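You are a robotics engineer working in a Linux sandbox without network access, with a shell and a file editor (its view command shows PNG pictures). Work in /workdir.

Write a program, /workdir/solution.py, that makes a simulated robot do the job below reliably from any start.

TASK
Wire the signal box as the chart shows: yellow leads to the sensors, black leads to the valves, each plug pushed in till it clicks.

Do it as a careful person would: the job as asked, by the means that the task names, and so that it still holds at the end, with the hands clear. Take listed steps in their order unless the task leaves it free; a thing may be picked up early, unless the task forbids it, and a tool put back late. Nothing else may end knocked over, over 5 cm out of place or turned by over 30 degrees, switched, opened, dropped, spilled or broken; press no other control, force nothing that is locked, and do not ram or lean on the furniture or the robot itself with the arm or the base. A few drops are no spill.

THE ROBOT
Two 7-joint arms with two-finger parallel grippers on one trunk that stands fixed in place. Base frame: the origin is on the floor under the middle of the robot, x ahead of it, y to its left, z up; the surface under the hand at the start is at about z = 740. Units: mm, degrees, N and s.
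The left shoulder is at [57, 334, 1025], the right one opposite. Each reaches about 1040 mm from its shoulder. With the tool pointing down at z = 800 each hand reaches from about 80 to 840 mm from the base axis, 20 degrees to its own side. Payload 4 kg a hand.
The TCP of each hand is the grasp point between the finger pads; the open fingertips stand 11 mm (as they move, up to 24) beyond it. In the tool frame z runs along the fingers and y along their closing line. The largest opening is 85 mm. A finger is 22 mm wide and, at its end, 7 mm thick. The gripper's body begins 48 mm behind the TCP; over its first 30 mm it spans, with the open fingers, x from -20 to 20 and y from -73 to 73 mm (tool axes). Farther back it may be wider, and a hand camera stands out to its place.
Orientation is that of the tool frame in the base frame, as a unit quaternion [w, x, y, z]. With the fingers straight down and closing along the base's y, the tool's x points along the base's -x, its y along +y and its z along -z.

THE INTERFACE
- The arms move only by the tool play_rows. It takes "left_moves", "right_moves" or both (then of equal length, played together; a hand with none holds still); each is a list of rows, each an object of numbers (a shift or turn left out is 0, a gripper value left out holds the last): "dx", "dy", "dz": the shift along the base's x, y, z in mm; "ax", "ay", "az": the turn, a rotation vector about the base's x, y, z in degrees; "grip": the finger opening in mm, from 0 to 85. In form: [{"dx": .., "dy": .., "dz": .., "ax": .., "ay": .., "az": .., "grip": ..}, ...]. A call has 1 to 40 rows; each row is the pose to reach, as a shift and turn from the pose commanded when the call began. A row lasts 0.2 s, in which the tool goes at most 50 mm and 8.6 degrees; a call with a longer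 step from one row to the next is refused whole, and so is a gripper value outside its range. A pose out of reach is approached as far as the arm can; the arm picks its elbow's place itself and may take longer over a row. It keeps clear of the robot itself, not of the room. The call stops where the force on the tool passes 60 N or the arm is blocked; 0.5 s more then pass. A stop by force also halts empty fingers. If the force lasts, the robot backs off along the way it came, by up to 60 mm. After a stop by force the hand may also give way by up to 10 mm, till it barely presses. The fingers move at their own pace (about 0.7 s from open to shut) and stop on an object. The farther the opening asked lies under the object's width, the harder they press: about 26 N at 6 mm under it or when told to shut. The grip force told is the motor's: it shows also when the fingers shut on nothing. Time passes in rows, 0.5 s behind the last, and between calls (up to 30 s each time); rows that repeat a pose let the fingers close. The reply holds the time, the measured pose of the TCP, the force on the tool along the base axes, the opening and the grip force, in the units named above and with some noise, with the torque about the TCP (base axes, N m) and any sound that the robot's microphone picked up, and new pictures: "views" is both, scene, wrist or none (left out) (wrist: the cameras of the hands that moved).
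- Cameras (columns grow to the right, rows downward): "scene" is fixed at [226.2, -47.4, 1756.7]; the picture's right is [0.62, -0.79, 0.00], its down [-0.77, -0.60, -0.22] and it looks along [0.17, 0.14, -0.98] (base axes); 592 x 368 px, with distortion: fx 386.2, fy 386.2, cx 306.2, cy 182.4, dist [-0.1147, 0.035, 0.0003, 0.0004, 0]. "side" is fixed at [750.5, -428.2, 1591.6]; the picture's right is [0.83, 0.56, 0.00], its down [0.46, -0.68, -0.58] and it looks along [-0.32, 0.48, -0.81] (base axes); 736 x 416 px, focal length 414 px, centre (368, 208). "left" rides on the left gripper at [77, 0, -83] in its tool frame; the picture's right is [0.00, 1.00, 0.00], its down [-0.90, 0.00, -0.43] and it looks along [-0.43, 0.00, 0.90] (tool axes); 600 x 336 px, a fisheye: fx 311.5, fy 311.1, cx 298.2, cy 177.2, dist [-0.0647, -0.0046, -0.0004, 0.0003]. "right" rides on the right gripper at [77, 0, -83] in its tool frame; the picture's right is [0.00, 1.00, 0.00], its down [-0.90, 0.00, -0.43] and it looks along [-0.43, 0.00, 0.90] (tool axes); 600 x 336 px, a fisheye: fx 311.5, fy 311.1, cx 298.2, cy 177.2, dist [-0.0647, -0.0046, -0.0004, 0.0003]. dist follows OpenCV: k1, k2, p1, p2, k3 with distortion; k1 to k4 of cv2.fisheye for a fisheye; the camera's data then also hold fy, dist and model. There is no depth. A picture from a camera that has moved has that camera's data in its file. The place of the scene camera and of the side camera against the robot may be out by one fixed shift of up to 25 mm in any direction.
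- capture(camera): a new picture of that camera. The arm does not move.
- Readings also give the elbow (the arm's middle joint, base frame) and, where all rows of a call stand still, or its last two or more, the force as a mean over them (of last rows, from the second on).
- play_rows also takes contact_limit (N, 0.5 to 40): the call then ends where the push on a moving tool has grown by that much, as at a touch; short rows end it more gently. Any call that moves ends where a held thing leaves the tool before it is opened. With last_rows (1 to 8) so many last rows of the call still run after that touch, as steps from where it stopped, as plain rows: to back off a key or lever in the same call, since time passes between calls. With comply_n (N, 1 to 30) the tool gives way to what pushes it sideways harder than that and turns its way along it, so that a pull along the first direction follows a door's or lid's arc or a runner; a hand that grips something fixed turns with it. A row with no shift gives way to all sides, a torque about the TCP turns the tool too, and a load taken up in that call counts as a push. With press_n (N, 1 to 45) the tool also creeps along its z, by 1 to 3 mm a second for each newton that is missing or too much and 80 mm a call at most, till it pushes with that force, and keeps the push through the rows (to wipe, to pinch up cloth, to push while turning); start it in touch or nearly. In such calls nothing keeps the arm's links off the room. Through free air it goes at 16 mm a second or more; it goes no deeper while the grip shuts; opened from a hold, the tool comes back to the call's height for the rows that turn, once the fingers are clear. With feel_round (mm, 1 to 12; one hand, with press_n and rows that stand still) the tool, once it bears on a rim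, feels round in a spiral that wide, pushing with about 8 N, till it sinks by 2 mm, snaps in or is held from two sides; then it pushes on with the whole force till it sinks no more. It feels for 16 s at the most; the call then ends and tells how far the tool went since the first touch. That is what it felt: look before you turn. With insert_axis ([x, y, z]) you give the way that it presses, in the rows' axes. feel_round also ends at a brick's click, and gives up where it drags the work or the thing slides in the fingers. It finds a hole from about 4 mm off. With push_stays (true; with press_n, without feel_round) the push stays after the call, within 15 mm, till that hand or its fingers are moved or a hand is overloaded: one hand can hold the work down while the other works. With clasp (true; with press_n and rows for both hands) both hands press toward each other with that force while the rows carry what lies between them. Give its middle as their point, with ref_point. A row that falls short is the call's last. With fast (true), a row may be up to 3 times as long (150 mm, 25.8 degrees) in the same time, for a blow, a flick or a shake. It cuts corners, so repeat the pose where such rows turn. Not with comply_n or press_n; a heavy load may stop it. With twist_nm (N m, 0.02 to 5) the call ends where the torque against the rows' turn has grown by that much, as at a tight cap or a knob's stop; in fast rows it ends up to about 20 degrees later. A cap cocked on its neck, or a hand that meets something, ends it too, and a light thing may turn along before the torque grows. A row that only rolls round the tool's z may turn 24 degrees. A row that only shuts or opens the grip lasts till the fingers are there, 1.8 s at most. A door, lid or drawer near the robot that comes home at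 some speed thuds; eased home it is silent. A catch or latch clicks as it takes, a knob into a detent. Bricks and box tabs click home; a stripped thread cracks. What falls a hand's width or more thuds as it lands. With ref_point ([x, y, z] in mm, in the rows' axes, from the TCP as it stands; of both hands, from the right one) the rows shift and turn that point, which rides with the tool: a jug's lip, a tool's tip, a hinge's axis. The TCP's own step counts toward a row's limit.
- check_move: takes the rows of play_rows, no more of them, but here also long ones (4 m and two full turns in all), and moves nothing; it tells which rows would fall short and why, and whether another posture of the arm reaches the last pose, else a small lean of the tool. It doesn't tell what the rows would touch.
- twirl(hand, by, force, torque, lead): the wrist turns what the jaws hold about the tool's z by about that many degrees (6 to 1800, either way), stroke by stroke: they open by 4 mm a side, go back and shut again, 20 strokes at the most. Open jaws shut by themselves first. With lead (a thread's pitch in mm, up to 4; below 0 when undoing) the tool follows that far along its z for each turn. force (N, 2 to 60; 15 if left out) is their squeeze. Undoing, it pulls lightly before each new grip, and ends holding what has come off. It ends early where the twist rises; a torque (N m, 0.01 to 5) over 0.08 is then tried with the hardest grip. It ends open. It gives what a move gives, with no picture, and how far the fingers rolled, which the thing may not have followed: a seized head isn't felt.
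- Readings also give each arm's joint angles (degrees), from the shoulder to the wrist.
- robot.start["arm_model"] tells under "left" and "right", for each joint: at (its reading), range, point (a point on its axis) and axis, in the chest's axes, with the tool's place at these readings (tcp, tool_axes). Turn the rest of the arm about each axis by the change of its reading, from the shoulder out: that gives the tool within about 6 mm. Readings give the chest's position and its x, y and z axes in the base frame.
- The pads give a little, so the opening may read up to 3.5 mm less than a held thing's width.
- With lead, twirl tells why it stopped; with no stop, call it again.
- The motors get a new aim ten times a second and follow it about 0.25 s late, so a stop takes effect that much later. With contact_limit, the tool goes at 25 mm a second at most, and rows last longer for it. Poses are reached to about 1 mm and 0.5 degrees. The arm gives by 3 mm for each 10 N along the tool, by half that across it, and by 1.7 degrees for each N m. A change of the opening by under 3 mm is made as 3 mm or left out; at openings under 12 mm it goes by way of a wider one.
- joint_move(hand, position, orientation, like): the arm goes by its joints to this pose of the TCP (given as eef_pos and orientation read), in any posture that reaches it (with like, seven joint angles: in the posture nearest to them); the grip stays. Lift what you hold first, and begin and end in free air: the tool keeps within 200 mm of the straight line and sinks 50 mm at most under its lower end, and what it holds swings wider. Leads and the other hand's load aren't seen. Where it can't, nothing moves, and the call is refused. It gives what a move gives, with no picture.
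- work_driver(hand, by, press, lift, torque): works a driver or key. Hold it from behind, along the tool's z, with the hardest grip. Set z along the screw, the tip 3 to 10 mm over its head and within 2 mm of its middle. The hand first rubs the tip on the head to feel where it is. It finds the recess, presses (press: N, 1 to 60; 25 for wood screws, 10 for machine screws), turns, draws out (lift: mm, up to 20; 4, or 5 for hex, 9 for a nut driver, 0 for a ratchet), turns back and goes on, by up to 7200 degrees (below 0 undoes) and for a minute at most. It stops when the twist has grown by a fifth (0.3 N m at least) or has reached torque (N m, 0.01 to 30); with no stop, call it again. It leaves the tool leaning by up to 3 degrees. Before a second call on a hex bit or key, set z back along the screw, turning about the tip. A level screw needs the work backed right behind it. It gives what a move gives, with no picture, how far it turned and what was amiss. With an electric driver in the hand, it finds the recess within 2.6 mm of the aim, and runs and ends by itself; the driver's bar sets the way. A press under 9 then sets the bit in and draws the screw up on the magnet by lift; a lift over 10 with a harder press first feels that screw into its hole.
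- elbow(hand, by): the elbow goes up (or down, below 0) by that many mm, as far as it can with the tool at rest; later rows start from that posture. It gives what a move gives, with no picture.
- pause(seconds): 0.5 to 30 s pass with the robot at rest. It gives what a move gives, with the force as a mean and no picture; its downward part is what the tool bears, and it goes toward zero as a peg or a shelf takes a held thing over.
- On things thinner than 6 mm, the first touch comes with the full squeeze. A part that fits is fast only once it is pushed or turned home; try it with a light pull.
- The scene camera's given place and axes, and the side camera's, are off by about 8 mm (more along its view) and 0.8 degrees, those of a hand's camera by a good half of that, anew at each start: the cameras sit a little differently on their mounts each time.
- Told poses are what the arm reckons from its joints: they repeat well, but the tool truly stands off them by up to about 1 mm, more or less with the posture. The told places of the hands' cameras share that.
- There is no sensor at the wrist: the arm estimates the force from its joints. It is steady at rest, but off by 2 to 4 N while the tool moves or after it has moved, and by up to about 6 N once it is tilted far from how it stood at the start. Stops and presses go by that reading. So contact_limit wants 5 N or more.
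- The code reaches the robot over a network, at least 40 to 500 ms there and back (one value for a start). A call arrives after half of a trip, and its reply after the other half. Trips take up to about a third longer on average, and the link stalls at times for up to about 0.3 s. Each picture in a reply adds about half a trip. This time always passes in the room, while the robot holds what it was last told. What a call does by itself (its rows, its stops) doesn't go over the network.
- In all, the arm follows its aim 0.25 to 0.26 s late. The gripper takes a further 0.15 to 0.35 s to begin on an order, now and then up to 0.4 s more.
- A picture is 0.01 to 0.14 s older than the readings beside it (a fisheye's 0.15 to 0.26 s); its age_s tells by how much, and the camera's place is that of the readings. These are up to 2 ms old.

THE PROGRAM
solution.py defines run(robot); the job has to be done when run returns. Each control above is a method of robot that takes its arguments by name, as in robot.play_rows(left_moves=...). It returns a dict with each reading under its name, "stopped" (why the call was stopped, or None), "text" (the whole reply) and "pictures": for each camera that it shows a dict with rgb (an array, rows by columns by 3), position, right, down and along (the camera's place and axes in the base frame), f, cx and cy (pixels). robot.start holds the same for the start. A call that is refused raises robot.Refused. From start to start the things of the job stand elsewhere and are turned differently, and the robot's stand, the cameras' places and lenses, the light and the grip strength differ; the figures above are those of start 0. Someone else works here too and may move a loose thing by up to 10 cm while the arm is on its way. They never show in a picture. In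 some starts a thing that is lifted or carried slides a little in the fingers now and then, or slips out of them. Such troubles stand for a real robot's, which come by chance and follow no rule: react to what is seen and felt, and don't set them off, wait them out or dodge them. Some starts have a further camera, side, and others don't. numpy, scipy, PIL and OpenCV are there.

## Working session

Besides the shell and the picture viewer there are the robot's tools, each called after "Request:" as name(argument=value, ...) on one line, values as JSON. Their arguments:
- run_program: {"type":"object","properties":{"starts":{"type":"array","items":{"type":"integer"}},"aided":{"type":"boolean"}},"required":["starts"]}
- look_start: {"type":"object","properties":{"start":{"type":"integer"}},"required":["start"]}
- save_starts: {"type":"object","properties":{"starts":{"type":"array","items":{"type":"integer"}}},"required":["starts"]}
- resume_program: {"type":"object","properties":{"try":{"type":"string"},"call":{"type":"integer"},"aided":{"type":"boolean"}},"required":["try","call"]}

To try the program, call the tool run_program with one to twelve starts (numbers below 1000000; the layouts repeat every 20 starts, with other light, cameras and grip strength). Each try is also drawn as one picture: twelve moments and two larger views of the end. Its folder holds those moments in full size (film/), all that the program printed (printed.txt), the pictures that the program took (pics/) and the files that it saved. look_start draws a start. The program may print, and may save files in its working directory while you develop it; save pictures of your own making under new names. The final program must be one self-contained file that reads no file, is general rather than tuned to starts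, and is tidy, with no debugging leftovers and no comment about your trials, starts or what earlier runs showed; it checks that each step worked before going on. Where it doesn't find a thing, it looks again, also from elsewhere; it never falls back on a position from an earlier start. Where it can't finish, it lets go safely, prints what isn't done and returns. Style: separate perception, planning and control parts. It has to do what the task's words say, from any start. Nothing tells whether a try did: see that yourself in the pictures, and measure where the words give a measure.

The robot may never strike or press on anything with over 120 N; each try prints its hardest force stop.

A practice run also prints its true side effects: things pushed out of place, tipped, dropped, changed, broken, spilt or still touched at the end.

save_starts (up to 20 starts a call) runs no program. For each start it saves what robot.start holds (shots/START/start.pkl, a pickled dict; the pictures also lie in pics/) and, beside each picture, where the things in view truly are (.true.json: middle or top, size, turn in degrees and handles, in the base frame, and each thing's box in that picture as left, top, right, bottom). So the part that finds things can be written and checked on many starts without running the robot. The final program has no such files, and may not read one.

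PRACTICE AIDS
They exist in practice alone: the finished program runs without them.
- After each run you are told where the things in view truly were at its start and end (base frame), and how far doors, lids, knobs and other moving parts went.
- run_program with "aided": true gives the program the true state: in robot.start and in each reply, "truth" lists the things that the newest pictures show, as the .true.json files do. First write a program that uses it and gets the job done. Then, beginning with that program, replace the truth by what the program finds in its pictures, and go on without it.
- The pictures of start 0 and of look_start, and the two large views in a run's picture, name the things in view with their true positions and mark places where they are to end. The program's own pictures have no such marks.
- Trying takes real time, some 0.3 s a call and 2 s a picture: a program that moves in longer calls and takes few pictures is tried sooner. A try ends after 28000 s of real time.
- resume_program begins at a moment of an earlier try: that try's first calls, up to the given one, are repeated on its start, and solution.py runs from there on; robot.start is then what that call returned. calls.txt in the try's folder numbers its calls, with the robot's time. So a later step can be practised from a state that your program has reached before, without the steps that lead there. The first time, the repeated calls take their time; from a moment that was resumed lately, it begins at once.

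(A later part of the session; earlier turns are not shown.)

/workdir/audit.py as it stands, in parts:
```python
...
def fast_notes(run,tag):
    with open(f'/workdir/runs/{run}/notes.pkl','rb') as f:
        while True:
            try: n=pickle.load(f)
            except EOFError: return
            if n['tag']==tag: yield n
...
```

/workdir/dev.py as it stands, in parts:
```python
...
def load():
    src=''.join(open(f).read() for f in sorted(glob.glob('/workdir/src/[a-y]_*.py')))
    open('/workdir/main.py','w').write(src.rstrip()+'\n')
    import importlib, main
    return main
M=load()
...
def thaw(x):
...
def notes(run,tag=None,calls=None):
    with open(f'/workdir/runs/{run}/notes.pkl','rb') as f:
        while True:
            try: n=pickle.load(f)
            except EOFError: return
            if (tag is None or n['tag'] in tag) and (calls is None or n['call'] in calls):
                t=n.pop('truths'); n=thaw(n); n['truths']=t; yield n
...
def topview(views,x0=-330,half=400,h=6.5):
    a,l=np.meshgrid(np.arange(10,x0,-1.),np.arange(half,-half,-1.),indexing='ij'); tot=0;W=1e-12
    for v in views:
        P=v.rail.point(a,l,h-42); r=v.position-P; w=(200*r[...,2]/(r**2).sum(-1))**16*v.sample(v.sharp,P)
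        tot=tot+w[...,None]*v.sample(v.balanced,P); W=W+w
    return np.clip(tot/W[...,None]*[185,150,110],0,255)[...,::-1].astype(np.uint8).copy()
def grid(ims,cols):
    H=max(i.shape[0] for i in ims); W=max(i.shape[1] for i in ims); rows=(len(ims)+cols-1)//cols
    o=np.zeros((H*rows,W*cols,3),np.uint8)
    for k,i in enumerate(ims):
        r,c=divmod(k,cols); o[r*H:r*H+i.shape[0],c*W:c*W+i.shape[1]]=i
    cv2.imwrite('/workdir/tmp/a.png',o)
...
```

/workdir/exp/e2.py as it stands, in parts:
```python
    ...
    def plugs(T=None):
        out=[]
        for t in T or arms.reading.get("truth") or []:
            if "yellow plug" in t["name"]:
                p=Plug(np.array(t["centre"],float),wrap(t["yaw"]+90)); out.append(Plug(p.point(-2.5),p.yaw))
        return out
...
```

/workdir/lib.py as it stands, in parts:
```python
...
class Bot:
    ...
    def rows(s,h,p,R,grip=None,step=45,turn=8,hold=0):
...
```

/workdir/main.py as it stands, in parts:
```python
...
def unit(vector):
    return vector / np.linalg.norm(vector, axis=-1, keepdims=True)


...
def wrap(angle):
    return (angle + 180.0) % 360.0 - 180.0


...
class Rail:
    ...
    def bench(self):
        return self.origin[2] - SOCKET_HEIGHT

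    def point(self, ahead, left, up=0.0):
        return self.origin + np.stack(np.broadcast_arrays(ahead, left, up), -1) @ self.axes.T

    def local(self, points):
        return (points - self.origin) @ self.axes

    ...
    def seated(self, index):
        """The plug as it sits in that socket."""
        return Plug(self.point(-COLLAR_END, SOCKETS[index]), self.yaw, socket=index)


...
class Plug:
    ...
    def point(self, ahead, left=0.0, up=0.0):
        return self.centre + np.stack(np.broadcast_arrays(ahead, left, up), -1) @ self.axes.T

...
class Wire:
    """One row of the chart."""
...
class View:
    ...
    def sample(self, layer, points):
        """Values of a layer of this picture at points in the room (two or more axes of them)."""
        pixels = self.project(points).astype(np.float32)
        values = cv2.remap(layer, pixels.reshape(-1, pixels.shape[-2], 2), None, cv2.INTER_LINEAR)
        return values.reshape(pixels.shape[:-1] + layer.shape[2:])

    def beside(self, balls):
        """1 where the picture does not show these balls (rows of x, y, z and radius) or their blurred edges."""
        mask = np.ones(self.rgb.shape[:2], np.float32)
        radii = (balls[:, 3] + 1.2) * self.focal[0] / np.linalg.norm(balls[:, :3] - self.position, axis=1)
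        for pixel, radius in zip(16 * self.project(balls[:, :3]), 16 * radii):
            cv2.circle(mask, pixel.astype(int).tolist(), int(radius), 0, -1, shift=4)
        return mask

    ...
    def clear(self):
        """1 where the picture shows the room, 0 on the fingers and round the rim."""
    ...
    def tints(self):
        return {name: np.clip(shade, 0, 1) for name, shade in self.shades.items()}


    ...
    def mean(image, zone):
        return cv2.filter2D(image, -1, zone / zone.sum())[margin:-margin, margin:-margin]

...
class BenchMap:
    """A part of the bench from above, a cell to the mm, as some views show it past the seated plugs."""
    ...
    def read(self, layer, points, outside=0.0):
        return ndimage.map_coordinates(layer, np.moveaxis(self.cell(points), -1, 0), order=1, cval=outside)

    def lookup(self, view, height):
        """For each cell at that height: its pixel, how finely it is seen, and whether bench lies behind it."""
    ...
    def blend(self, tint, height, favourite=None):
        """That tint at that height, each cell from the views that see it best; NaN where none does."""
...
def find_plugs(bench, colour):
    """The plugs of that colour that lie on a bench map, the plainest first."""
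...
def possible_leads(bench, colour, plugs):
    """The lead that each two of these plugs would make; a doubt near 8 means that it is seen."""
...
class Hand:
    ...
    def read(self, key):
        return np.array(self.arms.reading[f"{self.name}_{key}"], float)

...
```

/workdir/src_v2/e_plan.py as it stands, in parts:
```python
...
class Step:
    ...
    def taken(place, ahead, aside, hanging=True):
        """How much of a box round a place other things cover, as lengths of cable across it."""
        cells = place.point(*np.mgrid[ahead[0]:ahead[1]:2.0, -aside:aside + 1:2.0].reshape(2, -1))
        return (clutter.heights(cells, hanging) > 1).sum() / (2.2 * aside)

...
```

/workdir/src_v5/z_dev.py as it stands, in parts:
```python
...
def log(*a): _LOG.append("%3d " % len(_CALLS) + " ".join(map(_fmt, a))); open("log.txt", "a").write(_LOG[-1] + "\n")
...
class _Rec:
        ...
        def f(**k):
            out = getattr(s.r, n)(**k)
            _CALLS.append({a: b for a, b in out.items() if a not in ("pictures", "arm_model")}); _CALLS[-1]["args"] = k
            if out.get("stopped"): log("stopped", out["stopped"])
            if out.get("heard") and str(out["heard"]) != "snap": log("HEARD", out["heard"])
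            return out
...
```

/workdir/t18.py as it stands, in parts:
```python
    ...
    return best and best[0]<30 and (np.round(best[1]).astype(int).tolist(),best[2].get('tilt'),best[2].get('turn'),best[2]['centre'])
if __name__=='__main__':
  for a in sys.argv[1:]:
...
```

```bash
cd /workdir; cat > t39.py <<'E'
# collect the recorded leads of all surveys, with what was done between them
from dev import *
from audit import fast_notes
import os,re
out={}
for r in sorted(os.listdir('runs')):
    if r[:3] not in('013','014','015','016','017'): continue
    try: S=[(n['call'],len(n['views']),n['views'][0]['rail'],n['leads'],n['seated']) for n in fast_notes(r,'survey')]
    except Exception as e: print(r,e); continue
    out[r]=(S,open(f'runs/{r}/log.txt').read().splitlines())
pickle.dump(out,open('tmp/surveys.pkl','wb')); print(len(out),sum(len(s[0]) for s in out.values()))
E
time python t39.py
cat > t40.py <<'E'
from dev import *
D=pickle.load(open('tmp/surveys.pkl','rb')); rows=[]; part=[]
for r,(S,L) in D.items():
    if r[:3]<'015': continue
    for (c0,_,rail,l0,s0),(c1,_,_,l1,s1) in zip(S,S[1:]):
        rail=thaw(rail); l0=thaw(l0); l1=thaw(l1); acts=[l for l in L if c0<=int(l.split()[0] if l.split()[0].isdigit() else -1)<c1]
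        tug=any('TUG' in a for a in acts)
        for b in l1:
            if b.sockets: continue
            cand=[(np.linalg.norm([n.centre-o.centre for n,o in zip(b.plugs,P)],axis=1),P,a) for a in l0 if a.colour==b.colour and not a.sockets for P in(a.plugs,a.plugs[::-1])]
            if not cand: continue
            mv,P,a=min(cand,key=lambda x:x[0].sum()); sp=lambda P:np.linalg.norm(P[0].centre-P[1].centre); dy=lambda P:M.wrap(P[0].yaw-P[1].yaw)
            rows.append((r,c1,b.colour,tug,*mv,sp(P),sp(b.plugs),dy(P),dy(b.plugs)))
A=np.array([x[4:] for x in rows]); m=A[:,:2].max(1)
print(len(A),'move pct',np.percentile(m,[50,75,85,90,95,98,99,100]).round(0))
for lo,hi in((0,3),(3,10),(10,30),(30,60),(60,400)):
    k=(m>=lo)&(m<hi); print(lo,hi,k.sum(),'dspacing',np.percentile(abs(A[k,3]-A[k,2]),[50,75,90,97,100]).round(0),'spacing',np.percentile(A[k,3],[0,3,25,50,75,97,100]).round(0),'dyaw',np.percentile(abs(A[k,5]-A[k,4]),[50,75,90,97,100]).round(0))
for x in rows:
    if abs(x[7]-x[6])>30 or max(x[4:6])>70: print(x[0],x[1],x[2],x[3],np.round(x[4:]).astype(int))
E
python t40.py
```

```text
41 766
1776 move pct [  1.   1.   2.   4.  15.  40.  56. 109.]
0 3 1569 dspacing [0. 1. 1. 1. 4.] spacing [ 17.  35.  49.  50.  51.  64. 110.] dyaw [ 0.  0.  6.  6. 12.]
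3 10 88 dspacing [ 2.  3.  5.  6. 10.] spacing [ 18.  20.  45.  50.  52.  86. 108.] dyaw [  6.   6.  12.  20. 198.]
10 30 70 dspacing [ 5. 10. 16. 26. 38.] spacing [ 20.  24.  41.  50.  55.  86. 108.] dyaw [  6.  12. 162. 168. 192.]
30 60 33 dspacing [ 7. 33. 43. 58. 59.] spacing [ 14.  22.  50.  54.  69. 108. 109.] dyaw [  6.  12.  23.  87. 168.]
60 400 16 dspacing [29. 53. 70. 74. 75.] spacing [ 15.  16.  23.  45.  92. 119. 124.] dyaw [ 18.  20.  30. 112. 180.]
015_start24 134 black False [34 77 47 87  0 30]
015_start24 155 black False [ 1 77 87 19 30 18]
015_start25 71 yellow False [ 50  12  51 109   6   0]
015_start25 91 yellow False [ 26  59  49 108   0  24]
015_start27 446 yellow True [72 60 47 40  0  0]
015_start30 343 yellow True [ 7 42 52 85 -6  6]
015_start33 178 black True [109 107  62  25  12  -6]
015_start35 226 black True [  99  105   54   38 -174    6]
016_start38 136 black False [85 71 51 15  0 -6]
016_start39 332 black True [ 62   6  55 105   0  18]
016_start41 90 yellow False [36  1 50 14  0 -6]
016_start41 237 black True [49 55 74 37 12  0]
016_start44 151 yellow True [ 16  94  49 124  -6  12]
016_start44 426 black True [ 5 40 18 62 18 42]
016_start44 448 black False [ 41   1  62  23 -42 -30]
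016_start49 135 yellow False [20 19 49 87  0  0]
017_start10004 319 black True [ 78  12  36  45 -30 -24]
017_start10004 343 black False [ 61  16  40 112   0  18]
017_start2005 71 yellow False [ 8 40 50 94 -6 -6]
017_start2005 91 yellow False [ 27  61  50 112   6  24]
017_start4010 256 yellow True [ 6 44 53 90  0  6]
real	0m6.146s
user	0m2.192s
sys	0m3.016s
```

```bash
cd /workdir; cat > t41.py <<'E'
from dev import *
r,c=sys.argv[1].split(':'); col=sys.argv[2]; a,l=map(float,sys.argv[3:5])
n=next(notes(r,['survey'],[int(c)])); V=n['views']; rail=V[0].rail; W=170; S=1.5; ims=[]
A,L=np.meshgrid(np.arange(a+W,a-W,-1/S),np.arange(l+W,l-W,-1/S),indexing='ij')
for v in V:
    P=v.rail.point(A,L,-40)
    if v.sample(v.sharp,P).mean()<.08: continue
    ims.append((255*(v.sample(v.rgb,P)/255)**.7)[...,::-1].astype(np.uint8).copy())
b=M.BenchMap(V,n['seated']); t=b.read(np.nan_to_num(b.blend(col,2.2)),rail.point(A,L,-40)); ims.append(np.dstack([255*(1-t)]*3).astype(np.uint8))
grid(ims,3)
E
python t41.py 017_start10004:343 black -160 -190
```

```text
(no output)
```

View /workdir/tmp/a.png

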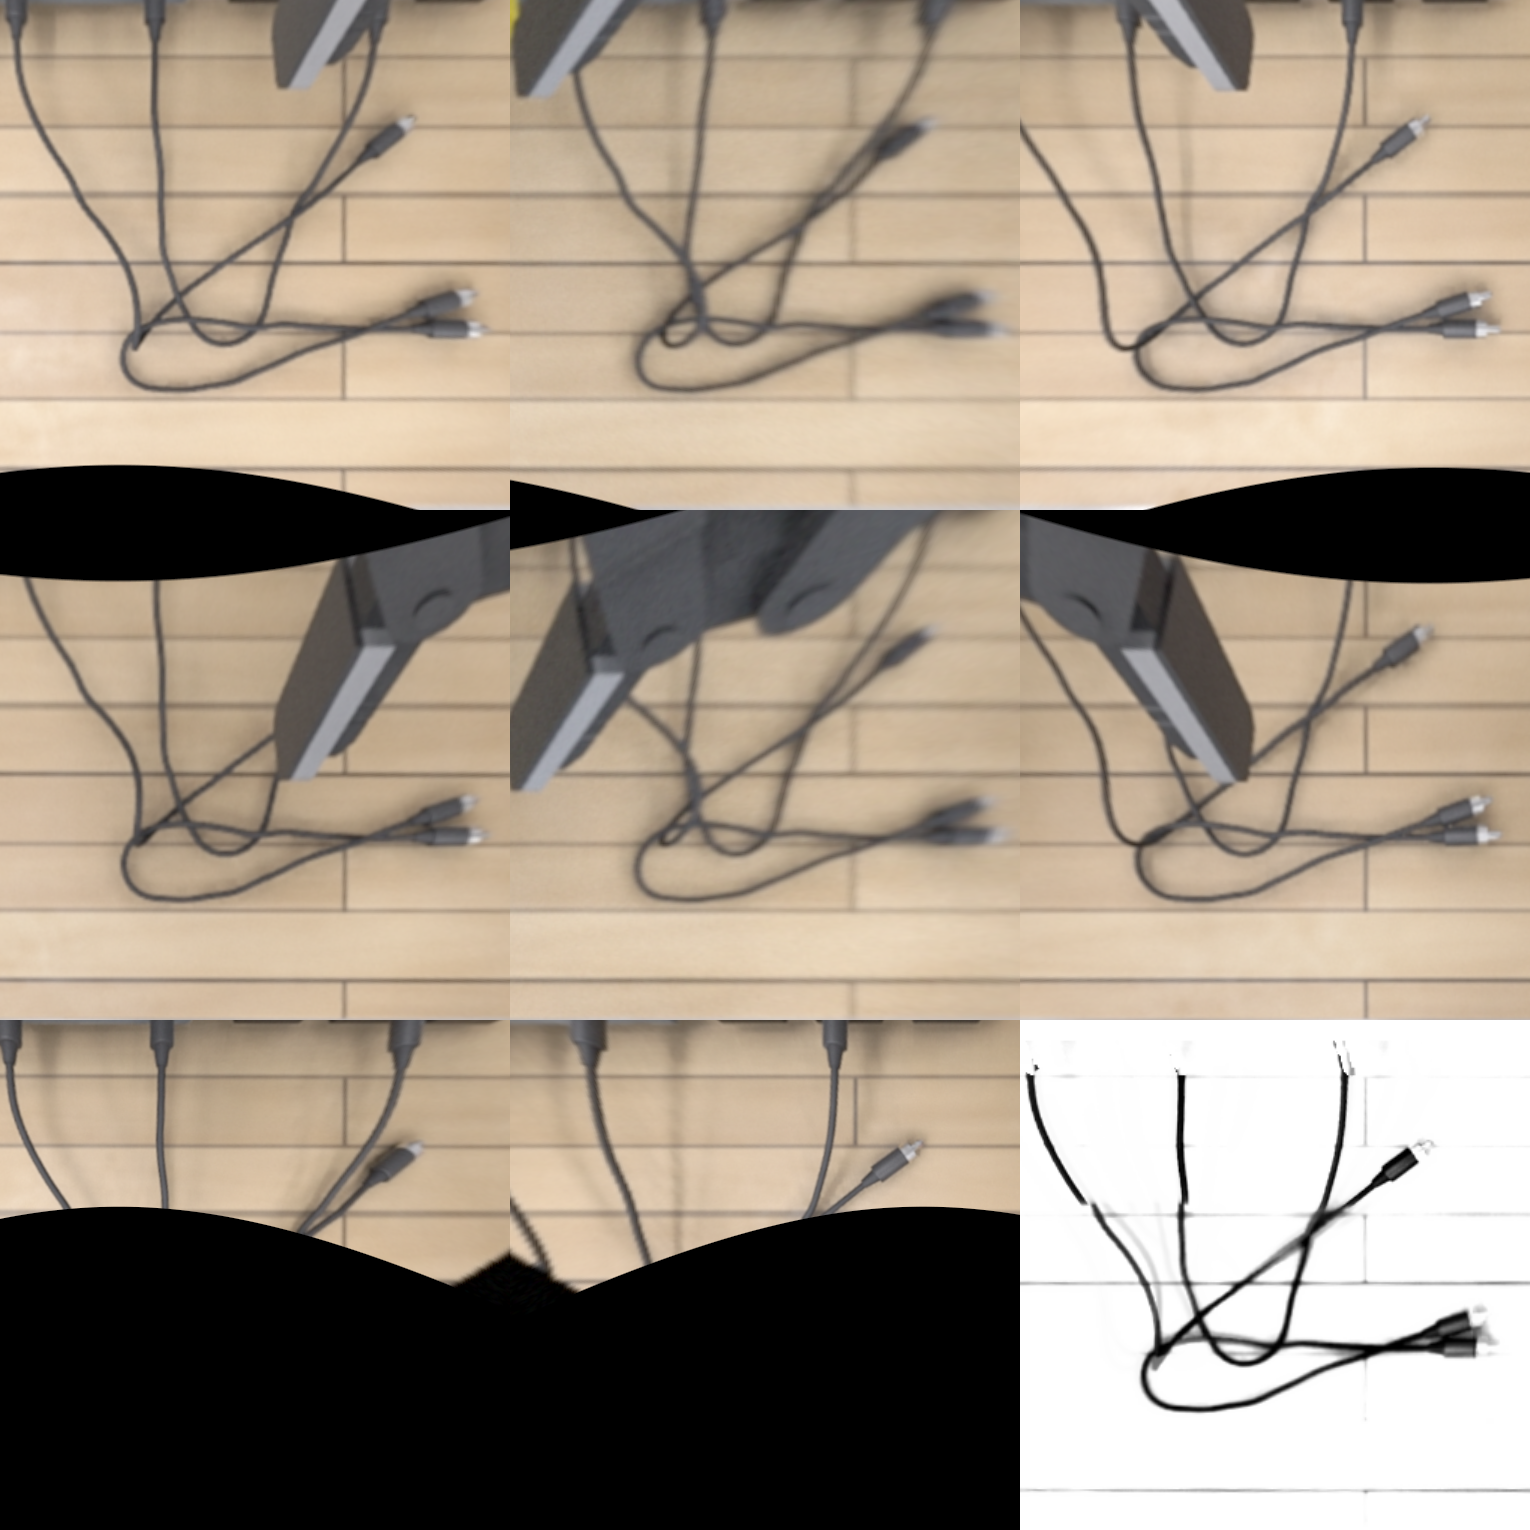

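```bash
cd /workdir; cat > tr3.py <<'E'
from dev import *
import time
from scipy import ndimage
P=dict(step=5.0,kept=1500,power=2,rim=0.85,blur=1.1,sat=0.6,lift=0.002,b1=1.2,b2=3.0,dz=2.5,top=66)
def volume(bench,colour):
    H=np.arange(M.CABLE_RADIUS,P['top'],P['dz']); layers=[]
    for v in bench.views:
        rows,cols=np.indices(v.rgb.shape[:2]); rad=np.hypot(cols-v.middle[0],rows-v.middle[1])/v.focal[0]
        margin=cv2.distanceTransform(v.clear.astype(np.uint8),cv2.DIST_L2,3)
        w=(np.clip(margin/8,0,1)*np.exp(-(rad/P['rim'])**4)*v.beside(bench.seated)).astype(np.float32)
        t=np.clip(cv2.GaussianBlur(v.tints[colour],(0,0),P['blur']*1.3)/P['sat'],0,1)
        layers.append(np.dstack([w*t,w]))
    out=[]
    for h in H:
        tot=np.zeros(bench.shape+(2,),np.float32)+np.float32([0.006,0.01])
        for v,l in zip(bench.views,layers):
            px,fine,on=bench.lookup(v,h)
            tot+=cv2.remap(l,px,None,cv2.INTER_LINEAR)*(fine**P['power']*on)[...,None]
        out.append(1-tot[...,0]/tot[...,1]+P['lift']*h)
    return np.pad(np.stack(out,-1),((1,1),(1,1),(0,1)),constant_values=1).astype(np.float32)
rings=[(0,1),(5,6),(11,8),(19,8),(29,8)]
T=np.array([(a,360*k/n) for a,n in rings for k in range(n)]); ang,az=np.radians(T.T)
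TURNS=np.c_[np.cos(ang),np.sin(ang)*np.cos(az),np.sin(ang)*np.sin(az)].astype(np.float32)
def trace(vol,start,heading,tails):
    step,kept=P['step'],P['kept']; bend=(P['b1']*ang+P['b2']*ang**2).astype(np.float32)
    places,ways,costs=np.float32([start]),np.float32([heading]),np.zeros(1,np.float32)
    history,ends=[],[(np.inf,0,0)]*len(tails); hi=np.array(vol.shape)-1; sc=np.float32([1,1,1/P['dz']]); off=np.float32([1.5,1.5,.5-M.CABLE_RADIUS/P['dz']])
    for count in range(1,int((M.CABLE_LENGTH+50)/step)):
        side=M.unit(np.cross(np.float32([0,0,1]),ways)+1e-6)
        ways=(TURNS@np.stack([ways,side,np.cross(ways,side)],1)).reshape(-1,3)
        parents=np.repeat(np.arange(len(costs)),len(TURNS)); old=places[parents]
        ways[:,2]=np.maximum(ways[:,2],(M.CABLE_RADIUS-old[:,2])/step)
        places=old+step*ways; costs=(costs[:,None]+bend).ravel()
        for probe in(places,(places+old)/2):
            costs+=0.5*vol.ravel()[np.ravel_multi_index((probe*sc+off).astype(int).T,vol.shape,mode='clip')]
        order=np.argpartition(costs,min(6*kept,len(costs)-1))[:6*kept]; order=order[np.argsort(costs[order])]
        state=np.c_[places[order]/[2,2,4],ways[order]*[5,5,3]].round()@[1e12,1e9,1e6,1e4,1e2,1]
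        order=order[np.sort(np.unique(state,return_index=True)[1])[:kept]]
        places,ways,costs=places[order],M.unit(ways[order]),costs[order]
        history.append((places,parents[order])); slack=abs(count*step-M.CABLE_LENGTH)
        if slack<=50:
            for i,(cell,into) in enumerate(tails):
                total=costs+0.3*np.linalg.norm(places-cell,axis=1)+4*(1-ways@into)+0.2*max(slack-6,0)
                ends[i]=min(ends[i],(total.min(),count,total.argmin()))
    res=[]
    for cost,count,node in ends:
        path=[]
        for places,parents in reversed(history[:count]): path.append(places[node]); node=parents[node]
        res.append((cost,np.array([start]+path[::-1])))
    return res
def vox(bench,p): return np.r_[bench.cell(p),p[2]-bench.rail.bench]
def pairs(bench,colour,plugs,vol=None):
    vol=volume(bench,colour) if vol is None else vol; out={}
    E=[(vox(bench,p.point(M.BOOT_END)),M.unit(vox(bench,p.centre)-vox(bench,p.point(M.BOOT_END)))) for p in plugs]
    for i,p in enumerate(plugs):
        for j,(c,path) in enumerate(trace(vol,E[i][0],-E[i][1],E)):
            if j!=i: out[i,j]=(c,bench.point(path[:,:2],path[:,2]))
    return out
W=[M.Wire('yellow',s) for s in((0,5),(1,7),(2,4),(3,6))]+[M.Wire('black',s) for s in((9,11),(10,12),(8,13))]
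def setup(n,c,nv=None):
    V=n['views'][:nv]; rail=V[0].rail; S=n['seated']; taken=[S&set(w.sockets) for w in W if w.colour==c]
    anchors=[rail.seated(*t) for t in taken if len(t)==1]; loose=taken.count(set()); b=M.BenchMap(V,S)
    return b,anchors+M.find_plugs(b,c)[:len(anchors)+2*loose+7],len(anchors),loose
if __name__=='__main__':
    ims=[]
    for a in sys.argv[1:]:
        if '=' in a: k,v=a.split('='); P[k]=type(P[k])(v); continue
        r,cs,col,*nv=a.split(':')
        for n in notes(r,['survey'],[int(c) for c in cs.split(',')]):
            b,plugs,na,loose=setup(n,col,int(nv[0]) if nv else None); t0=time.time(); vol=volume(b,col); t1=time.time(); R=pairs(b,col,plugs,vol); t2=time.time()
            old={(plugs.index(l.plugs[0]),plugs.index(l.plugs[1])):l.doubt for l in M.possible_leads(b,col,plugs)}; t3=time.time()
            print(r,n['call'],len(b.views),'%.1f %.1f old %.1f'%(t1-t0,t2-t1,t3-t2),[(p.socket,*b.rail.local(p.centre)[:2].round().astype(int).tolist()) for p in plugs])
            best=sorted({(min(R[i,j][0],R[j,i][0]),min(i,j),max(i,j)) for i,j in R})[:na+loose+4]
            print('   ',*['%d-%d %.1f/%.1f (old %.1f) '%(i,j,R[i,j][0],R[j,i][0],old.get((i,j),old.get((j,i),99))) for c,i,j in best])
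            im=topview(b.views[:8],-360,450)
            for k,(c,i,j) in enumerate(best[:na+loose]):
                path=min(R[i,j],R[j,i],key=lambda x:x[0])[1]; q=b.rail.local(path)
                for u in q: cv2.circle(im,(int(450-u[1]),int(10-u[0])),1+int(u[2]+42>12)+int(u[2]+42>28),[(0,0,255),(0,160,0),(255,0,0),(255,0,255)][k%4],-1 if u[2]<-30 else 1)
            cv2.putText(im,'%s:%d'%(r[9:],n['call']),(3,im.shape[0]-5),0,.5,(0,255,255),1); ims.append(im)
    grid(ims,2)
E
python tr3.py 017_start10004:343:black:4 017_start10004:343:black:8 017_start10004:371,392,414:black 017_start2005:264,404:black 017_start2005:91,220,313:yellow
```

```text
017_start10004 343 4 3.7 5.3 old 4.2 [(8, -18, -40), (None, -85, -272), (None, -194, -308), (None, -208, -311), (None, -211, -241), (None, -118, -225), (None, -214, -108), (None, -204, -273), (None, -207, -189)]
    1-2 10.8/11.0 (old 7.1)  1-3 11.3/41.9 (old 7.8)  2-3 11.5/11.6 (old 7.9)  0-1 17.2/98.9 (old 17.5)  2-7 18.8/166.6 (old 15.1)  1-7 19.2/176.1 (old 17.0) 
017_start10004 343 8 6.6 3.9 old 3.8 [(8, -18, -40), (None, -85, -272), (None, -194, -308), (None, -208, -312), (None, -212, -240), (None, -118, -225), (None, -213, -109)]
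    1-2 11.5/11.4 (old 7.4)  2-3 11.5/12.9 (old 8.0)  1-3 12.3/11.7 (old 8.0)  0-1 18.0/100.3 (old 17.4)  2-5 22.0/23.7 (old 19.1)  3-5 23.1/23.6 (old 19.7) 
017_start10004 371 12 9.7 5.0 old 4.5 [(9, -17, -80), (8, -18, -40), (None, -195, -300), (None, -209, -303), (None, -210, -236), (None, -161, -104), (None, -113, -104), (None, -195, -121)]
    1-3 24.2/34.7 (old 18.2)  1-2 25.0/38.7 (old 19.0)  0-3 25.9/32.7 (old 22.4)  0-2 26.7/34.6 (old 23.1)  1-4 39.4/229.7 (old 32.5)  0-4 41.0/217.9 (old 36.2) 
017_start10004 392 8 6.7 4.4 old 3.9 [(9, -17, -80), (8, -18, -40), (None, -180, -344), (None, -204, -318), (None, -201, -129), (None, -144, -105), (None, -105, -105), (None, -193, -280)]
    2-3 90.4/14.7 (old 33.3)  0-2 15.0/17.2 (old 7.4)  1-3 19.6/109.1 (old 11.1)  0-3 20.6/99.2 (old 13.1)  1-2 20.7/27.9 (old 7.7)  3-7 25.7/162.9 (old 92.1) 
017_start10004 414 8 6.7 2.7 old 2.6 [(8, -18, -40), (None, -184, -311), (None, -201, -127), (None, -153, -107), (None, -110, -105)]
    0-1 55.1/68.5 (old 14.7)  1-4 55.7/86.6 (old 60.9)  0-4 63.2/78.9 (old 48.1)  1-3 63.4/94.6 (old 66.5)  1-2 68.0/86.0 (old 80.0) 
017_start2005 264 12 9.6 5.0 old 4.0 [(11, -18, -190), (None, -100, -293), (None, -103, -338), (None, -26, -116), (None, -335, -119), (None, -335, -259), (None, -335, 46), (None, -156, 487)]
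    1-2 12.8/10.8 (old 7.4)  0-3 21.1/168.4 (old 18.0)  0-2 95.3/49.3 (old 44.9)  5-6 52.3/54.4 (old 39.5)  0-1 82.5/62.7 (old 32.6)  2-3 71.7/207.5 (old 64.3) 
017_start2005 404 12 10.0 4.0 old 3.5 [(11, -18, -190), (None, -100, -294), (None, -102, -338), (None, -15, -76), (None, -335, -108), (None, -335, -248), (None, -157, 487)]
    1-2 11.5/12.2 (old 7.5)  0-3 29.1/184.7 (old 33.4)  0-2 118.3/50.5 (old 110.8)  0-1 104.8/61.0 (old 97.9)  2-5 77.0/182.1 (old 72.8)  1-5 82.4/171.3 (old 78.8) 
017_start2005 91 4 3.4 5.4 old 4.5 [(0, -18, 330), (None, -111, 87), (None, -49, 279), (None, -47, 96), (None, -50, 63), (None, -25, -28), (None, -16, 204), (None, -65, 328), (None, -214, 210), (None, -193, 263)]
    0-1 10.9/14.1 (old 6.1)  2-7 11.7/71.9 (old 7.3)  1-6 48.1/15.2 (old 9.6)  3-7 16.4/25.2 (old 6.6)  4-5 16.5/16.6 (old 8.9)  4-7 122.3/16.6 (old 19.8)  0-2 53.4/16.7 (old 8.0)  0-3 19.1/18.7 (old 7.9) 
017_start2005 220 8 6.4 3.5 old 2.9 [(3, -18, 180), (None, -49, 279), (None, -69, 325), (None, -15, -28), (None, -106, 302), (None, -105, 123)]
    1-2 11.7/11.5 (old 7.7)  0-3 16.8/17.0 (old 15.1)  1-4 19.0/173.6 (old 15.6)  0-1 106.6/29.1 (old 9.2)  2-4 31.9/172.8 (old 18.5)  1-5 37.5/41.4 (old 33.6) 
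017_start2005 313 12 9.4 3.5 old 3.3 [(7, -18, 0), (None, -43, 343), (None, -160, 134), (None, -119, 97), (None, -41, 76), (None, -152, 198)]
    0-1 11.9/11.7 (old 10.5)  1-4 28.5/25.1 (old 13.0)  1-3 47.9/56.3 (old 18.9)  0-5 49.2/194.4 (old 30.3)  1-2 57.3/186.2 (old 30.3) 
```

View /workdir/tmp/a.png

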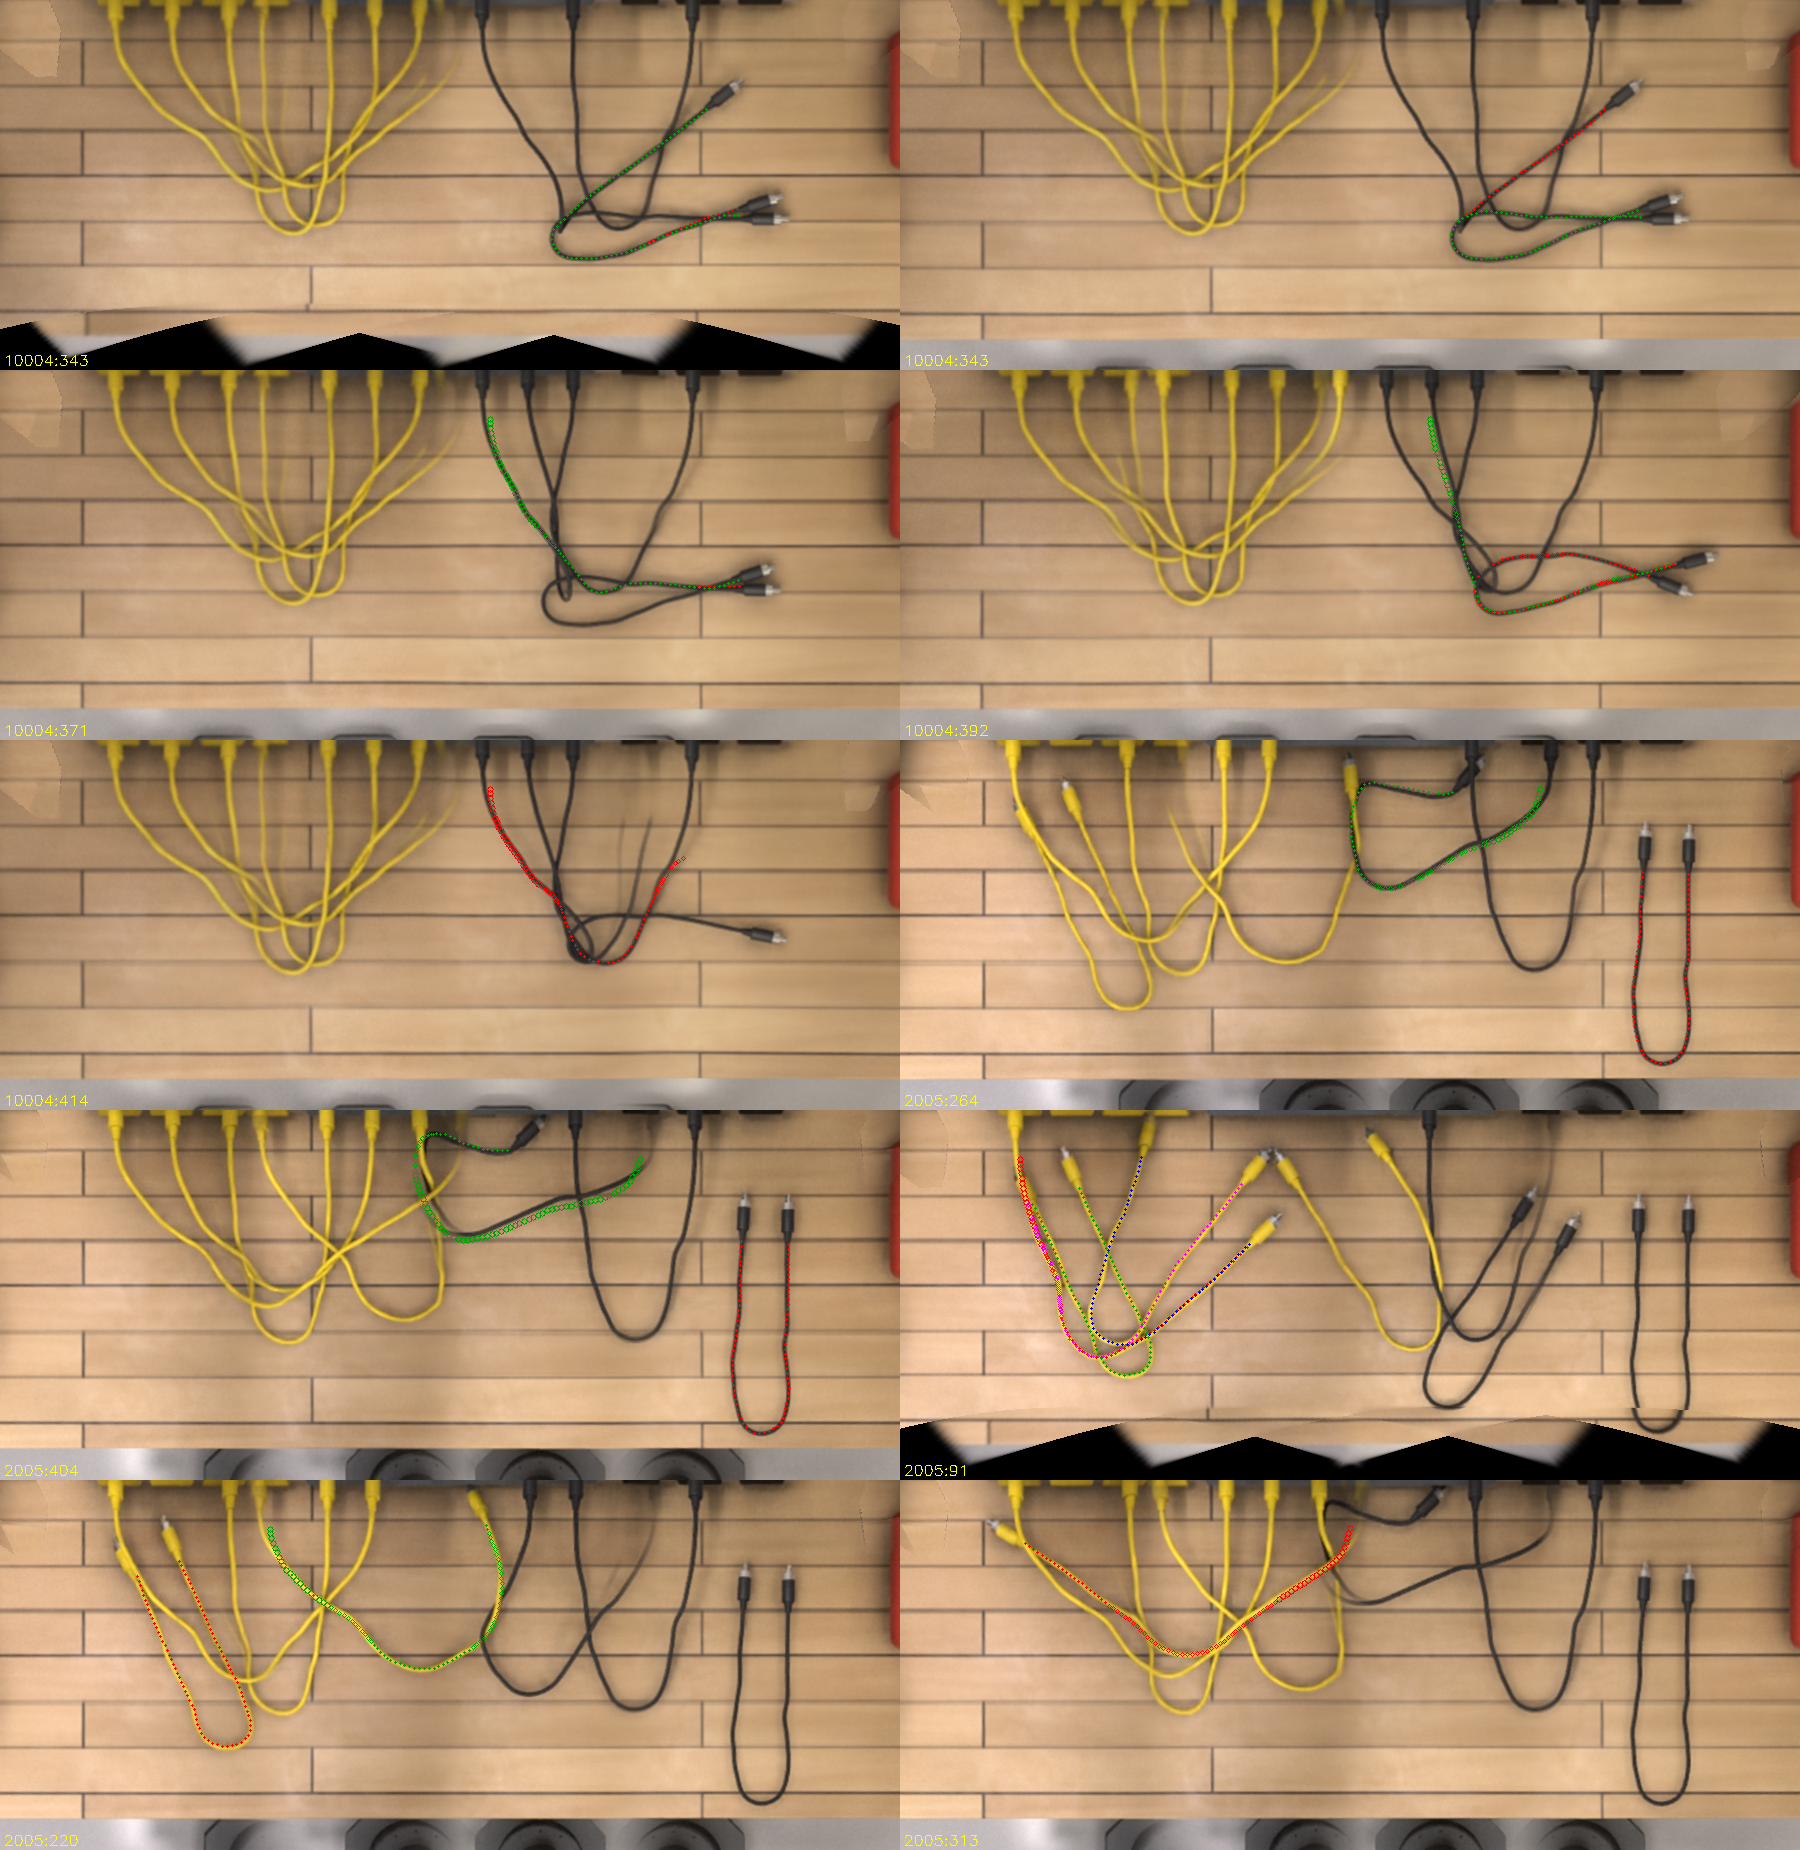

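```bash
cd /workdir; cat > tr4.py <<'E'
from dev import *
import time
from scipy import ndimage, spatial
cv2.setNumThreads(1)
P=dict(step=5.0,kept=1500,power=2,rim=0.85,blur=1.1,sat=0.6,lift=0.002,b1=1.2,b2=3.0,dz=2.5,top=66,cx=2.5,cz=5.0,cd=4.0,ls=8.0,L=415.0,mw=1.0,mp=1.0)
def volume(bench,colour):
    H=np.arange(M.CABLE_RADIUS,P['top'],P['dz']); tot=np.tile(np.float32([0.006,0.01]),(len(H),*bench.shape,1))
    for v in bench.views:
        rows,cols=np.indices(v.rgb.shape[:2]); rad=np.hypot(cols-v.middle[0],rows-v.middle[1])/v.focal[0]
        margin=cv2.distanceTransform(v.clear.astype(np.uint8),cv2.DIST_L2,3)
        w=(np.clip(margin/8,0,1)*np.exp(-(rad/P['rim'])**4)*v.beside(bench.seated)).astype(np.float32)
        px,fine,on=bench.lookup(v,0.0); t,w=cv2.split(cv2.remap(np.dstack([v.tints[colour],w]),px,None,cv2.INTER_LINEAR))
        w*=fine**P['power']*on; plan=np.dstack([w*np.minimum(cv2.GaussianBlur(t,(0,0),P['blur'])/P['sat'],1),w])
        eye=v.rail.local(v.position); foot=(bench.corner-eye[:2])[::-1]
        for t,h in zip(tot,H):
            s=h/(eye[2]+M.SOCKET_HEIGHT); t+=cv2.warpAffine(plan,np.c_[(1-s)*np.eye(2),s*foot],bench.shape[::-1])
    vol=np.moveaxis(P['mw']*np.maximum(1-tot[...,0]/tot[...,1],0)**P['mp'],0,-1)+np.float32(P['lift']*H)
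    return np.pad(vol,((1,1),(1,1),(0,1)),constant_values=1)
rings=[(0,1),(5,6),(11,8),(19,8),(29,8)]
T=np.array([(a,360*k/n) for a,n in rings for k in range(n)]); ang,az=np.radians(T.T)
TURNS=np.c_[np.cos(ang),np.sin(ang)*np.cos(az),np.sin(ang)*np.sin(az)].astype(np.float32)
class Strand:
  def __init__(s,vol,start,heading):
    step,kept=P['step'],P['kept']; bend=(P['b1']*ang+P['b2']*ang**2).astype(np.float32)
    places,ways,costs=np.float32([start]),np.float32([heading]),np.zeros(1,np.float32); s.start=start
    s.history=[]; sc=np.float32([1,1,1/P['dz']]); off=np.float32([1.5,1.5,.5-M.CABLE_RADIUS/P['dz']]); ends=[]
    for count in range(1,int((P['L']/2+32)/step)):
        side=M.unit(np.cross(np.float32([0,0,1]),ways)+1e-6)
        ways=(TURNS@np.stack([ways,side,np.cross(ways,side)],1)).reshape(-1,3)
        old=np.repeat(places,len(TURNS),0)
        ways[:,2]=np.maximum(ways[:,2],(M.CABLE_RADIUS-old[:,2])/step)
        places=old+step*ways; costs=(costs[:,None]+bend).ravel()
        for probe in(places,(places+old)/2):
            costs+=0.5*vol.ravel()[np.ravel_multi_index((probe*sc+off).astype(int).T,vol.shape,mode='clip')]
        order=np.argsort(costs)[:10*kept]
        state=np.c_[places[order]/[P['cx'],P['cx'],P['cz']],ways[order]*[P['cd'],P['cd'],.6*P['cd']]].round()@[1e12,1e9,1e6,1e4,1e2,1]
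        order=order[np.sort(np.unique(state,return_index=True)[1])[:kept]]
        places,ways,costs=places[order],M.unit(ways[order]),costs[order]
        s.history.append((places,order//len(TURNS)))
        if count*step>P['L']/2-30: ends.append(np.c_[places,ways,np.full(len(costs),count),costs,np.arange(len(costs))])
    s.ends=np.vstack(ends); E=s.ends; s.mid=E[E[:,6]==int(P['L']/2/step)]
    s.tree=spatial.cKDTree(np.c_[E[:,:3]/[3,3,4],E[:,3:6]*2.5,E[:,6]*step/P['ls'],np.sqrt(E[:,7])])
  def path(s,count,node):
    out=[]; node=int(node)
    for places,parents in reversed(s.history[:int(count)]): out.append(places[node]); node=parents[node]
    return np.array([s.start]+out[::-1])
  def join(s,o):
    E=s.mid; d,k=o.tree.query(np.c_[E[:,:3]/[3,3,4],-E[:,3:6]*2.5,(P['L']-E[:,6]*P['step'])/P['ls'],0*E[:,7]],distance_upper_bound=6.5)
    t=d**2+E[:,7]; i=t.argmin()
    if not np.isfinite(t[i]): return 60.,np.vstack([s.path(*E[0,[6,8]]),o.path(*o.mid[0,[6,8]])[::-1]])
    return min(t[i],60.),np.vstack([s.path(*E[i,[6,8]])[:-1],o.path(*o.ends[k[i],[6,8]])[::-1]])
def vox(bench,p): return np.r_[bench.cell(p),p[2]-bench.rail.bench]
def pairs(bench,colour,plugs,vol=None):
    vol=volume(bench,colour) if vol is None else vol; out={}
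    S=[Strand(vol,vox(bench,p.point(M.BOOT_END)),M.unit(vox(bench,p.point(M.BOOT_END))-vox(bench,p.centre))) for p in plugs]
    for i in range(len(S)):
        for j in range(i+1,len(S)):
            c,path=S[i].join(S[j]); out[i,j]=(c,bench.point(path[:,:2],path[:,2]))
    return out
W=[M.Wire('yellow',s) for s in((0,5),(1,7),(2,4),(3,6))]+[M.Wire('black',s) for s in((9,11),(10,12),(8,13))]
def setup(n,c,nv=None):
    V=n['views'][:nv]; rail=V[0].rail; S=n['seated']; taken=[S&set(w.sockets) for w in W if w.colour==c]
    anchors=[rail.seated(*t) for t in taken if len(t)==1]; loose=taken.count(set()); b=M.BenchMap(V,S)
    return b,anchors+M.find_plugs(b,c)[:len(anchors)+2*loose+7],len(anchors),loose
if __name__=='__main__':
    ims=[]
    for a in sys.argv[1:]:
        if '=' in a: k,v=a.split('='); P[k]=type(P[k])(v); continue
        r,cs,col,*nv=a.split(':')
        for n in notes(r,['survey'],[int(c) for c in cs.split(',')]):
            b,plugs,na,loose=setup(n,col,int(nv[0]) if nv else None); t0=time.time(); vol=volume(b,col); t1=time.time(); R=pairs(b,col,plugs,vol); t2=time.time()
            print(r,n['call'],len(b.views),'%.1f %.1f'%(t1-t0,t2-t1),[(p.socket,*b.rail.local(p.centre)[:2].round().astype(int).tolist()) for p in plugs][:na+na+2*loose+1])
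            best=sorted((R[k][0],*k) for k in R)[:na+loose+6]
            print('   ',*['%d-%d %.1f(%d) '%(i,j,c,5*len(R[i,j][1])-5) for c,i,j in best])
            im=topview(b.views[:8],-360,450)
            for k,(c,i,j) in enumerate(best[:na+loose]):
                for u in b.rail.local(R[i,j][1]): cv2.circle(im,(int(450-u[1]),int(10-u[0])),1+int(u[2]+42>12)+int(u[2]+42>28),[(0,0,255),(0,160,0),(255,0,0),(255,0,255)][k%4],-1 if u[2]<-30 else 1)
            cv2.putText(im,'%s:%d'%(r[9:],n['call']),(3,im.shape[0]-5),0,.5,(0,255,255),1); ims.append(im)
    grid(ims,2)
E
C="017_start10004:343:black:4 017_start10004:371,392:black 017_start2005:404:black 017_start2005:91,220:yellow"; python tr4.py $C kept=6000 $C
```

```text
017_start10004 343 4 1.3 3.8 [(8, -18, -40), (None, -85, -272), (None, -194, -308), (None, -208, -311), (None, -211, -241)]
    1-2 9.5(410)  1-3 10.7(415)  2-3 12.2(410)  0-1 18.2(415)  0-2 19.1(410)  0-3 21.5(410)  2-5 40.2(390)  3-5 41.7(390) 
017_start10004 371 12 4.3 3.7 [(9, -17, -80), (8, -18, -40), (None, -195, -300), (None, -209, -303), (None, -210, -236)]
    2-3 11.7(410)  0-2 14.4(405)  0-3 14.6(405)  0-1 19.8(415)  1-2 31.0(425)  1-3 39.6(420)  0-4 60.0(415)  0-5 60.0(415) 
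017_start10004 392 8 2.4 3.7 [(9, -17, -80), (8, -18, -40), (None, -180, -344), (None, -204, -318), (None, -201, -129)]
    2-3 13.9(415)  0-2 15.0(410)  1-2 19.4(420)  0-3 27.6(415)  1-3 27.6(395)  0-1 31.0(415)  5-6 49.6(435)  0-4 60.0(415) 
017_start2005 404 12 3.8 3.0 [(11, -18, -190), (None, -100, -294), (None, -102, -338), (None, -15, -76), (None, -335, -108)]
    1-2 11.1(410)  0-1 60.0(415)  0-2 60.0(415)  0-3 60.0(415)  0-4 60.0(415)  0-5 60.0(415)  0-6 60.0(415)  1-3 60.0(415) 
017_start2005 91 4 1.2 4.6 [(0, -18, 330), (None, -111, 87), (None, -49, 279), (None, -47, 96), (None, -50, 63), (None, -25, -28), (None, -16, 204), (None, -65, 328), (None, -214, 210)]
    3-6 10.2(415)  0-1 10.7(410)  2-7 11.2(420)  2-6 13.1(415)  0-3 15.3(430)  4-5 16.1(420)  1-6 17.1(410)  6-7 18.0(400)  0-2 18.3(430)  3-7 20.8(390) 
017_start2005 220 8 2.2 2.1 [(3, -18, 180), (None, -49, 279), (None, -69, 325), (None, -15, -28), (None, -106, 302)]
    1-2 11.1(420)  0-1 14.6(415)  0-3 18.1(420)  0-2 60.0(415)  0-4 60.0(415)  0-5 60.0(415)  1-3 60.0(415)  1-4 60.0(415) 
017_start10004 343 4 1.5 29.2 [(8, -18, -40), (None, -85, -272), (None, -194, -308), (None, -208, -311), (None, -211, -241)]
    1-2 9.8(410)  1-3 10.5(410)  2-3 12.0(410)  0-1 17.6(410)  0-3 19.4(410)  0-2 19.9(410)  3-5 24.7(395)  2-5 25.1(395) 
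017_start10004 371 12 3.5 18.0 [(9, -17, -80), (8, -18, -40), (None, -195, -300), (None, -209, -303), (None, -210, -236)]
    2-3 13.0(415)  0-2 14.6(410)  0-3 15.1(410)  1-2 19.1(420)  0-1 20.1(415)  1-3 20.2(420)  4-6 31.3(405)  5-6 47.4(435) 
017_start10004 392 8 2.3 23.7 [(9, -17, -80), (8, -18, -40), (None, -180, -344), (None, -204, -318), (None, -201, -129)]
    2-3 13.7(415)  0-2 15.1(410)  1-2 19.4(420)  0-1 20.7(415)  1-3 21.4(405)  0-3 25.2(415)  5-6 39.5(425)  0-4 60.0(415) 
017_start2005 404 12 3.5 13.4 [(11, -18, -190), (None, -100, -294), (None, -102, -338), (None, -15, -76), (None, -335, -108)]
    1-2 10.9(415)  0-1 60.0(415)  0-2 60.0(415)  0-3 60.0(415)  0-4 60.0(415)  0-5 60.0(415)  0-6 60.0(415)  1-3 60.0(415) 
017_start2005 91 4 1.4 28.7 [(0, -18, 330), (None, -111, 87), (None, -49, 279), (None, -47, 96), (None, -50, 63), (None, -25, -28), (None, -16, 204), (None, -65, 328), (None, -214, 210)]
    3-6 10.2(415)  2-7 10.7(420)  0-1 10.8(415)  0-2 11.9(415)  2-6 13.0(415)  0-3 15.2(425)  1-6 15.5(410)  4-5 16.1(420)  6-7 16.7(405)  3-7 18.8(395) 
017_start2005 220 8 2.3 11.2 [(3, -18, 180), (None, -49, 279), (None, -69, 325), (None, -15, -28), (None, -106, 302)]
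    1-2 10.9(420)  0-1 14.3(415)  0-3 17.9(420)  0-2 21.8(425)  4-5 28.8(410)  0-4 60.0(415)  0-5 60.0(415)  1-3 60.0(415) 
```

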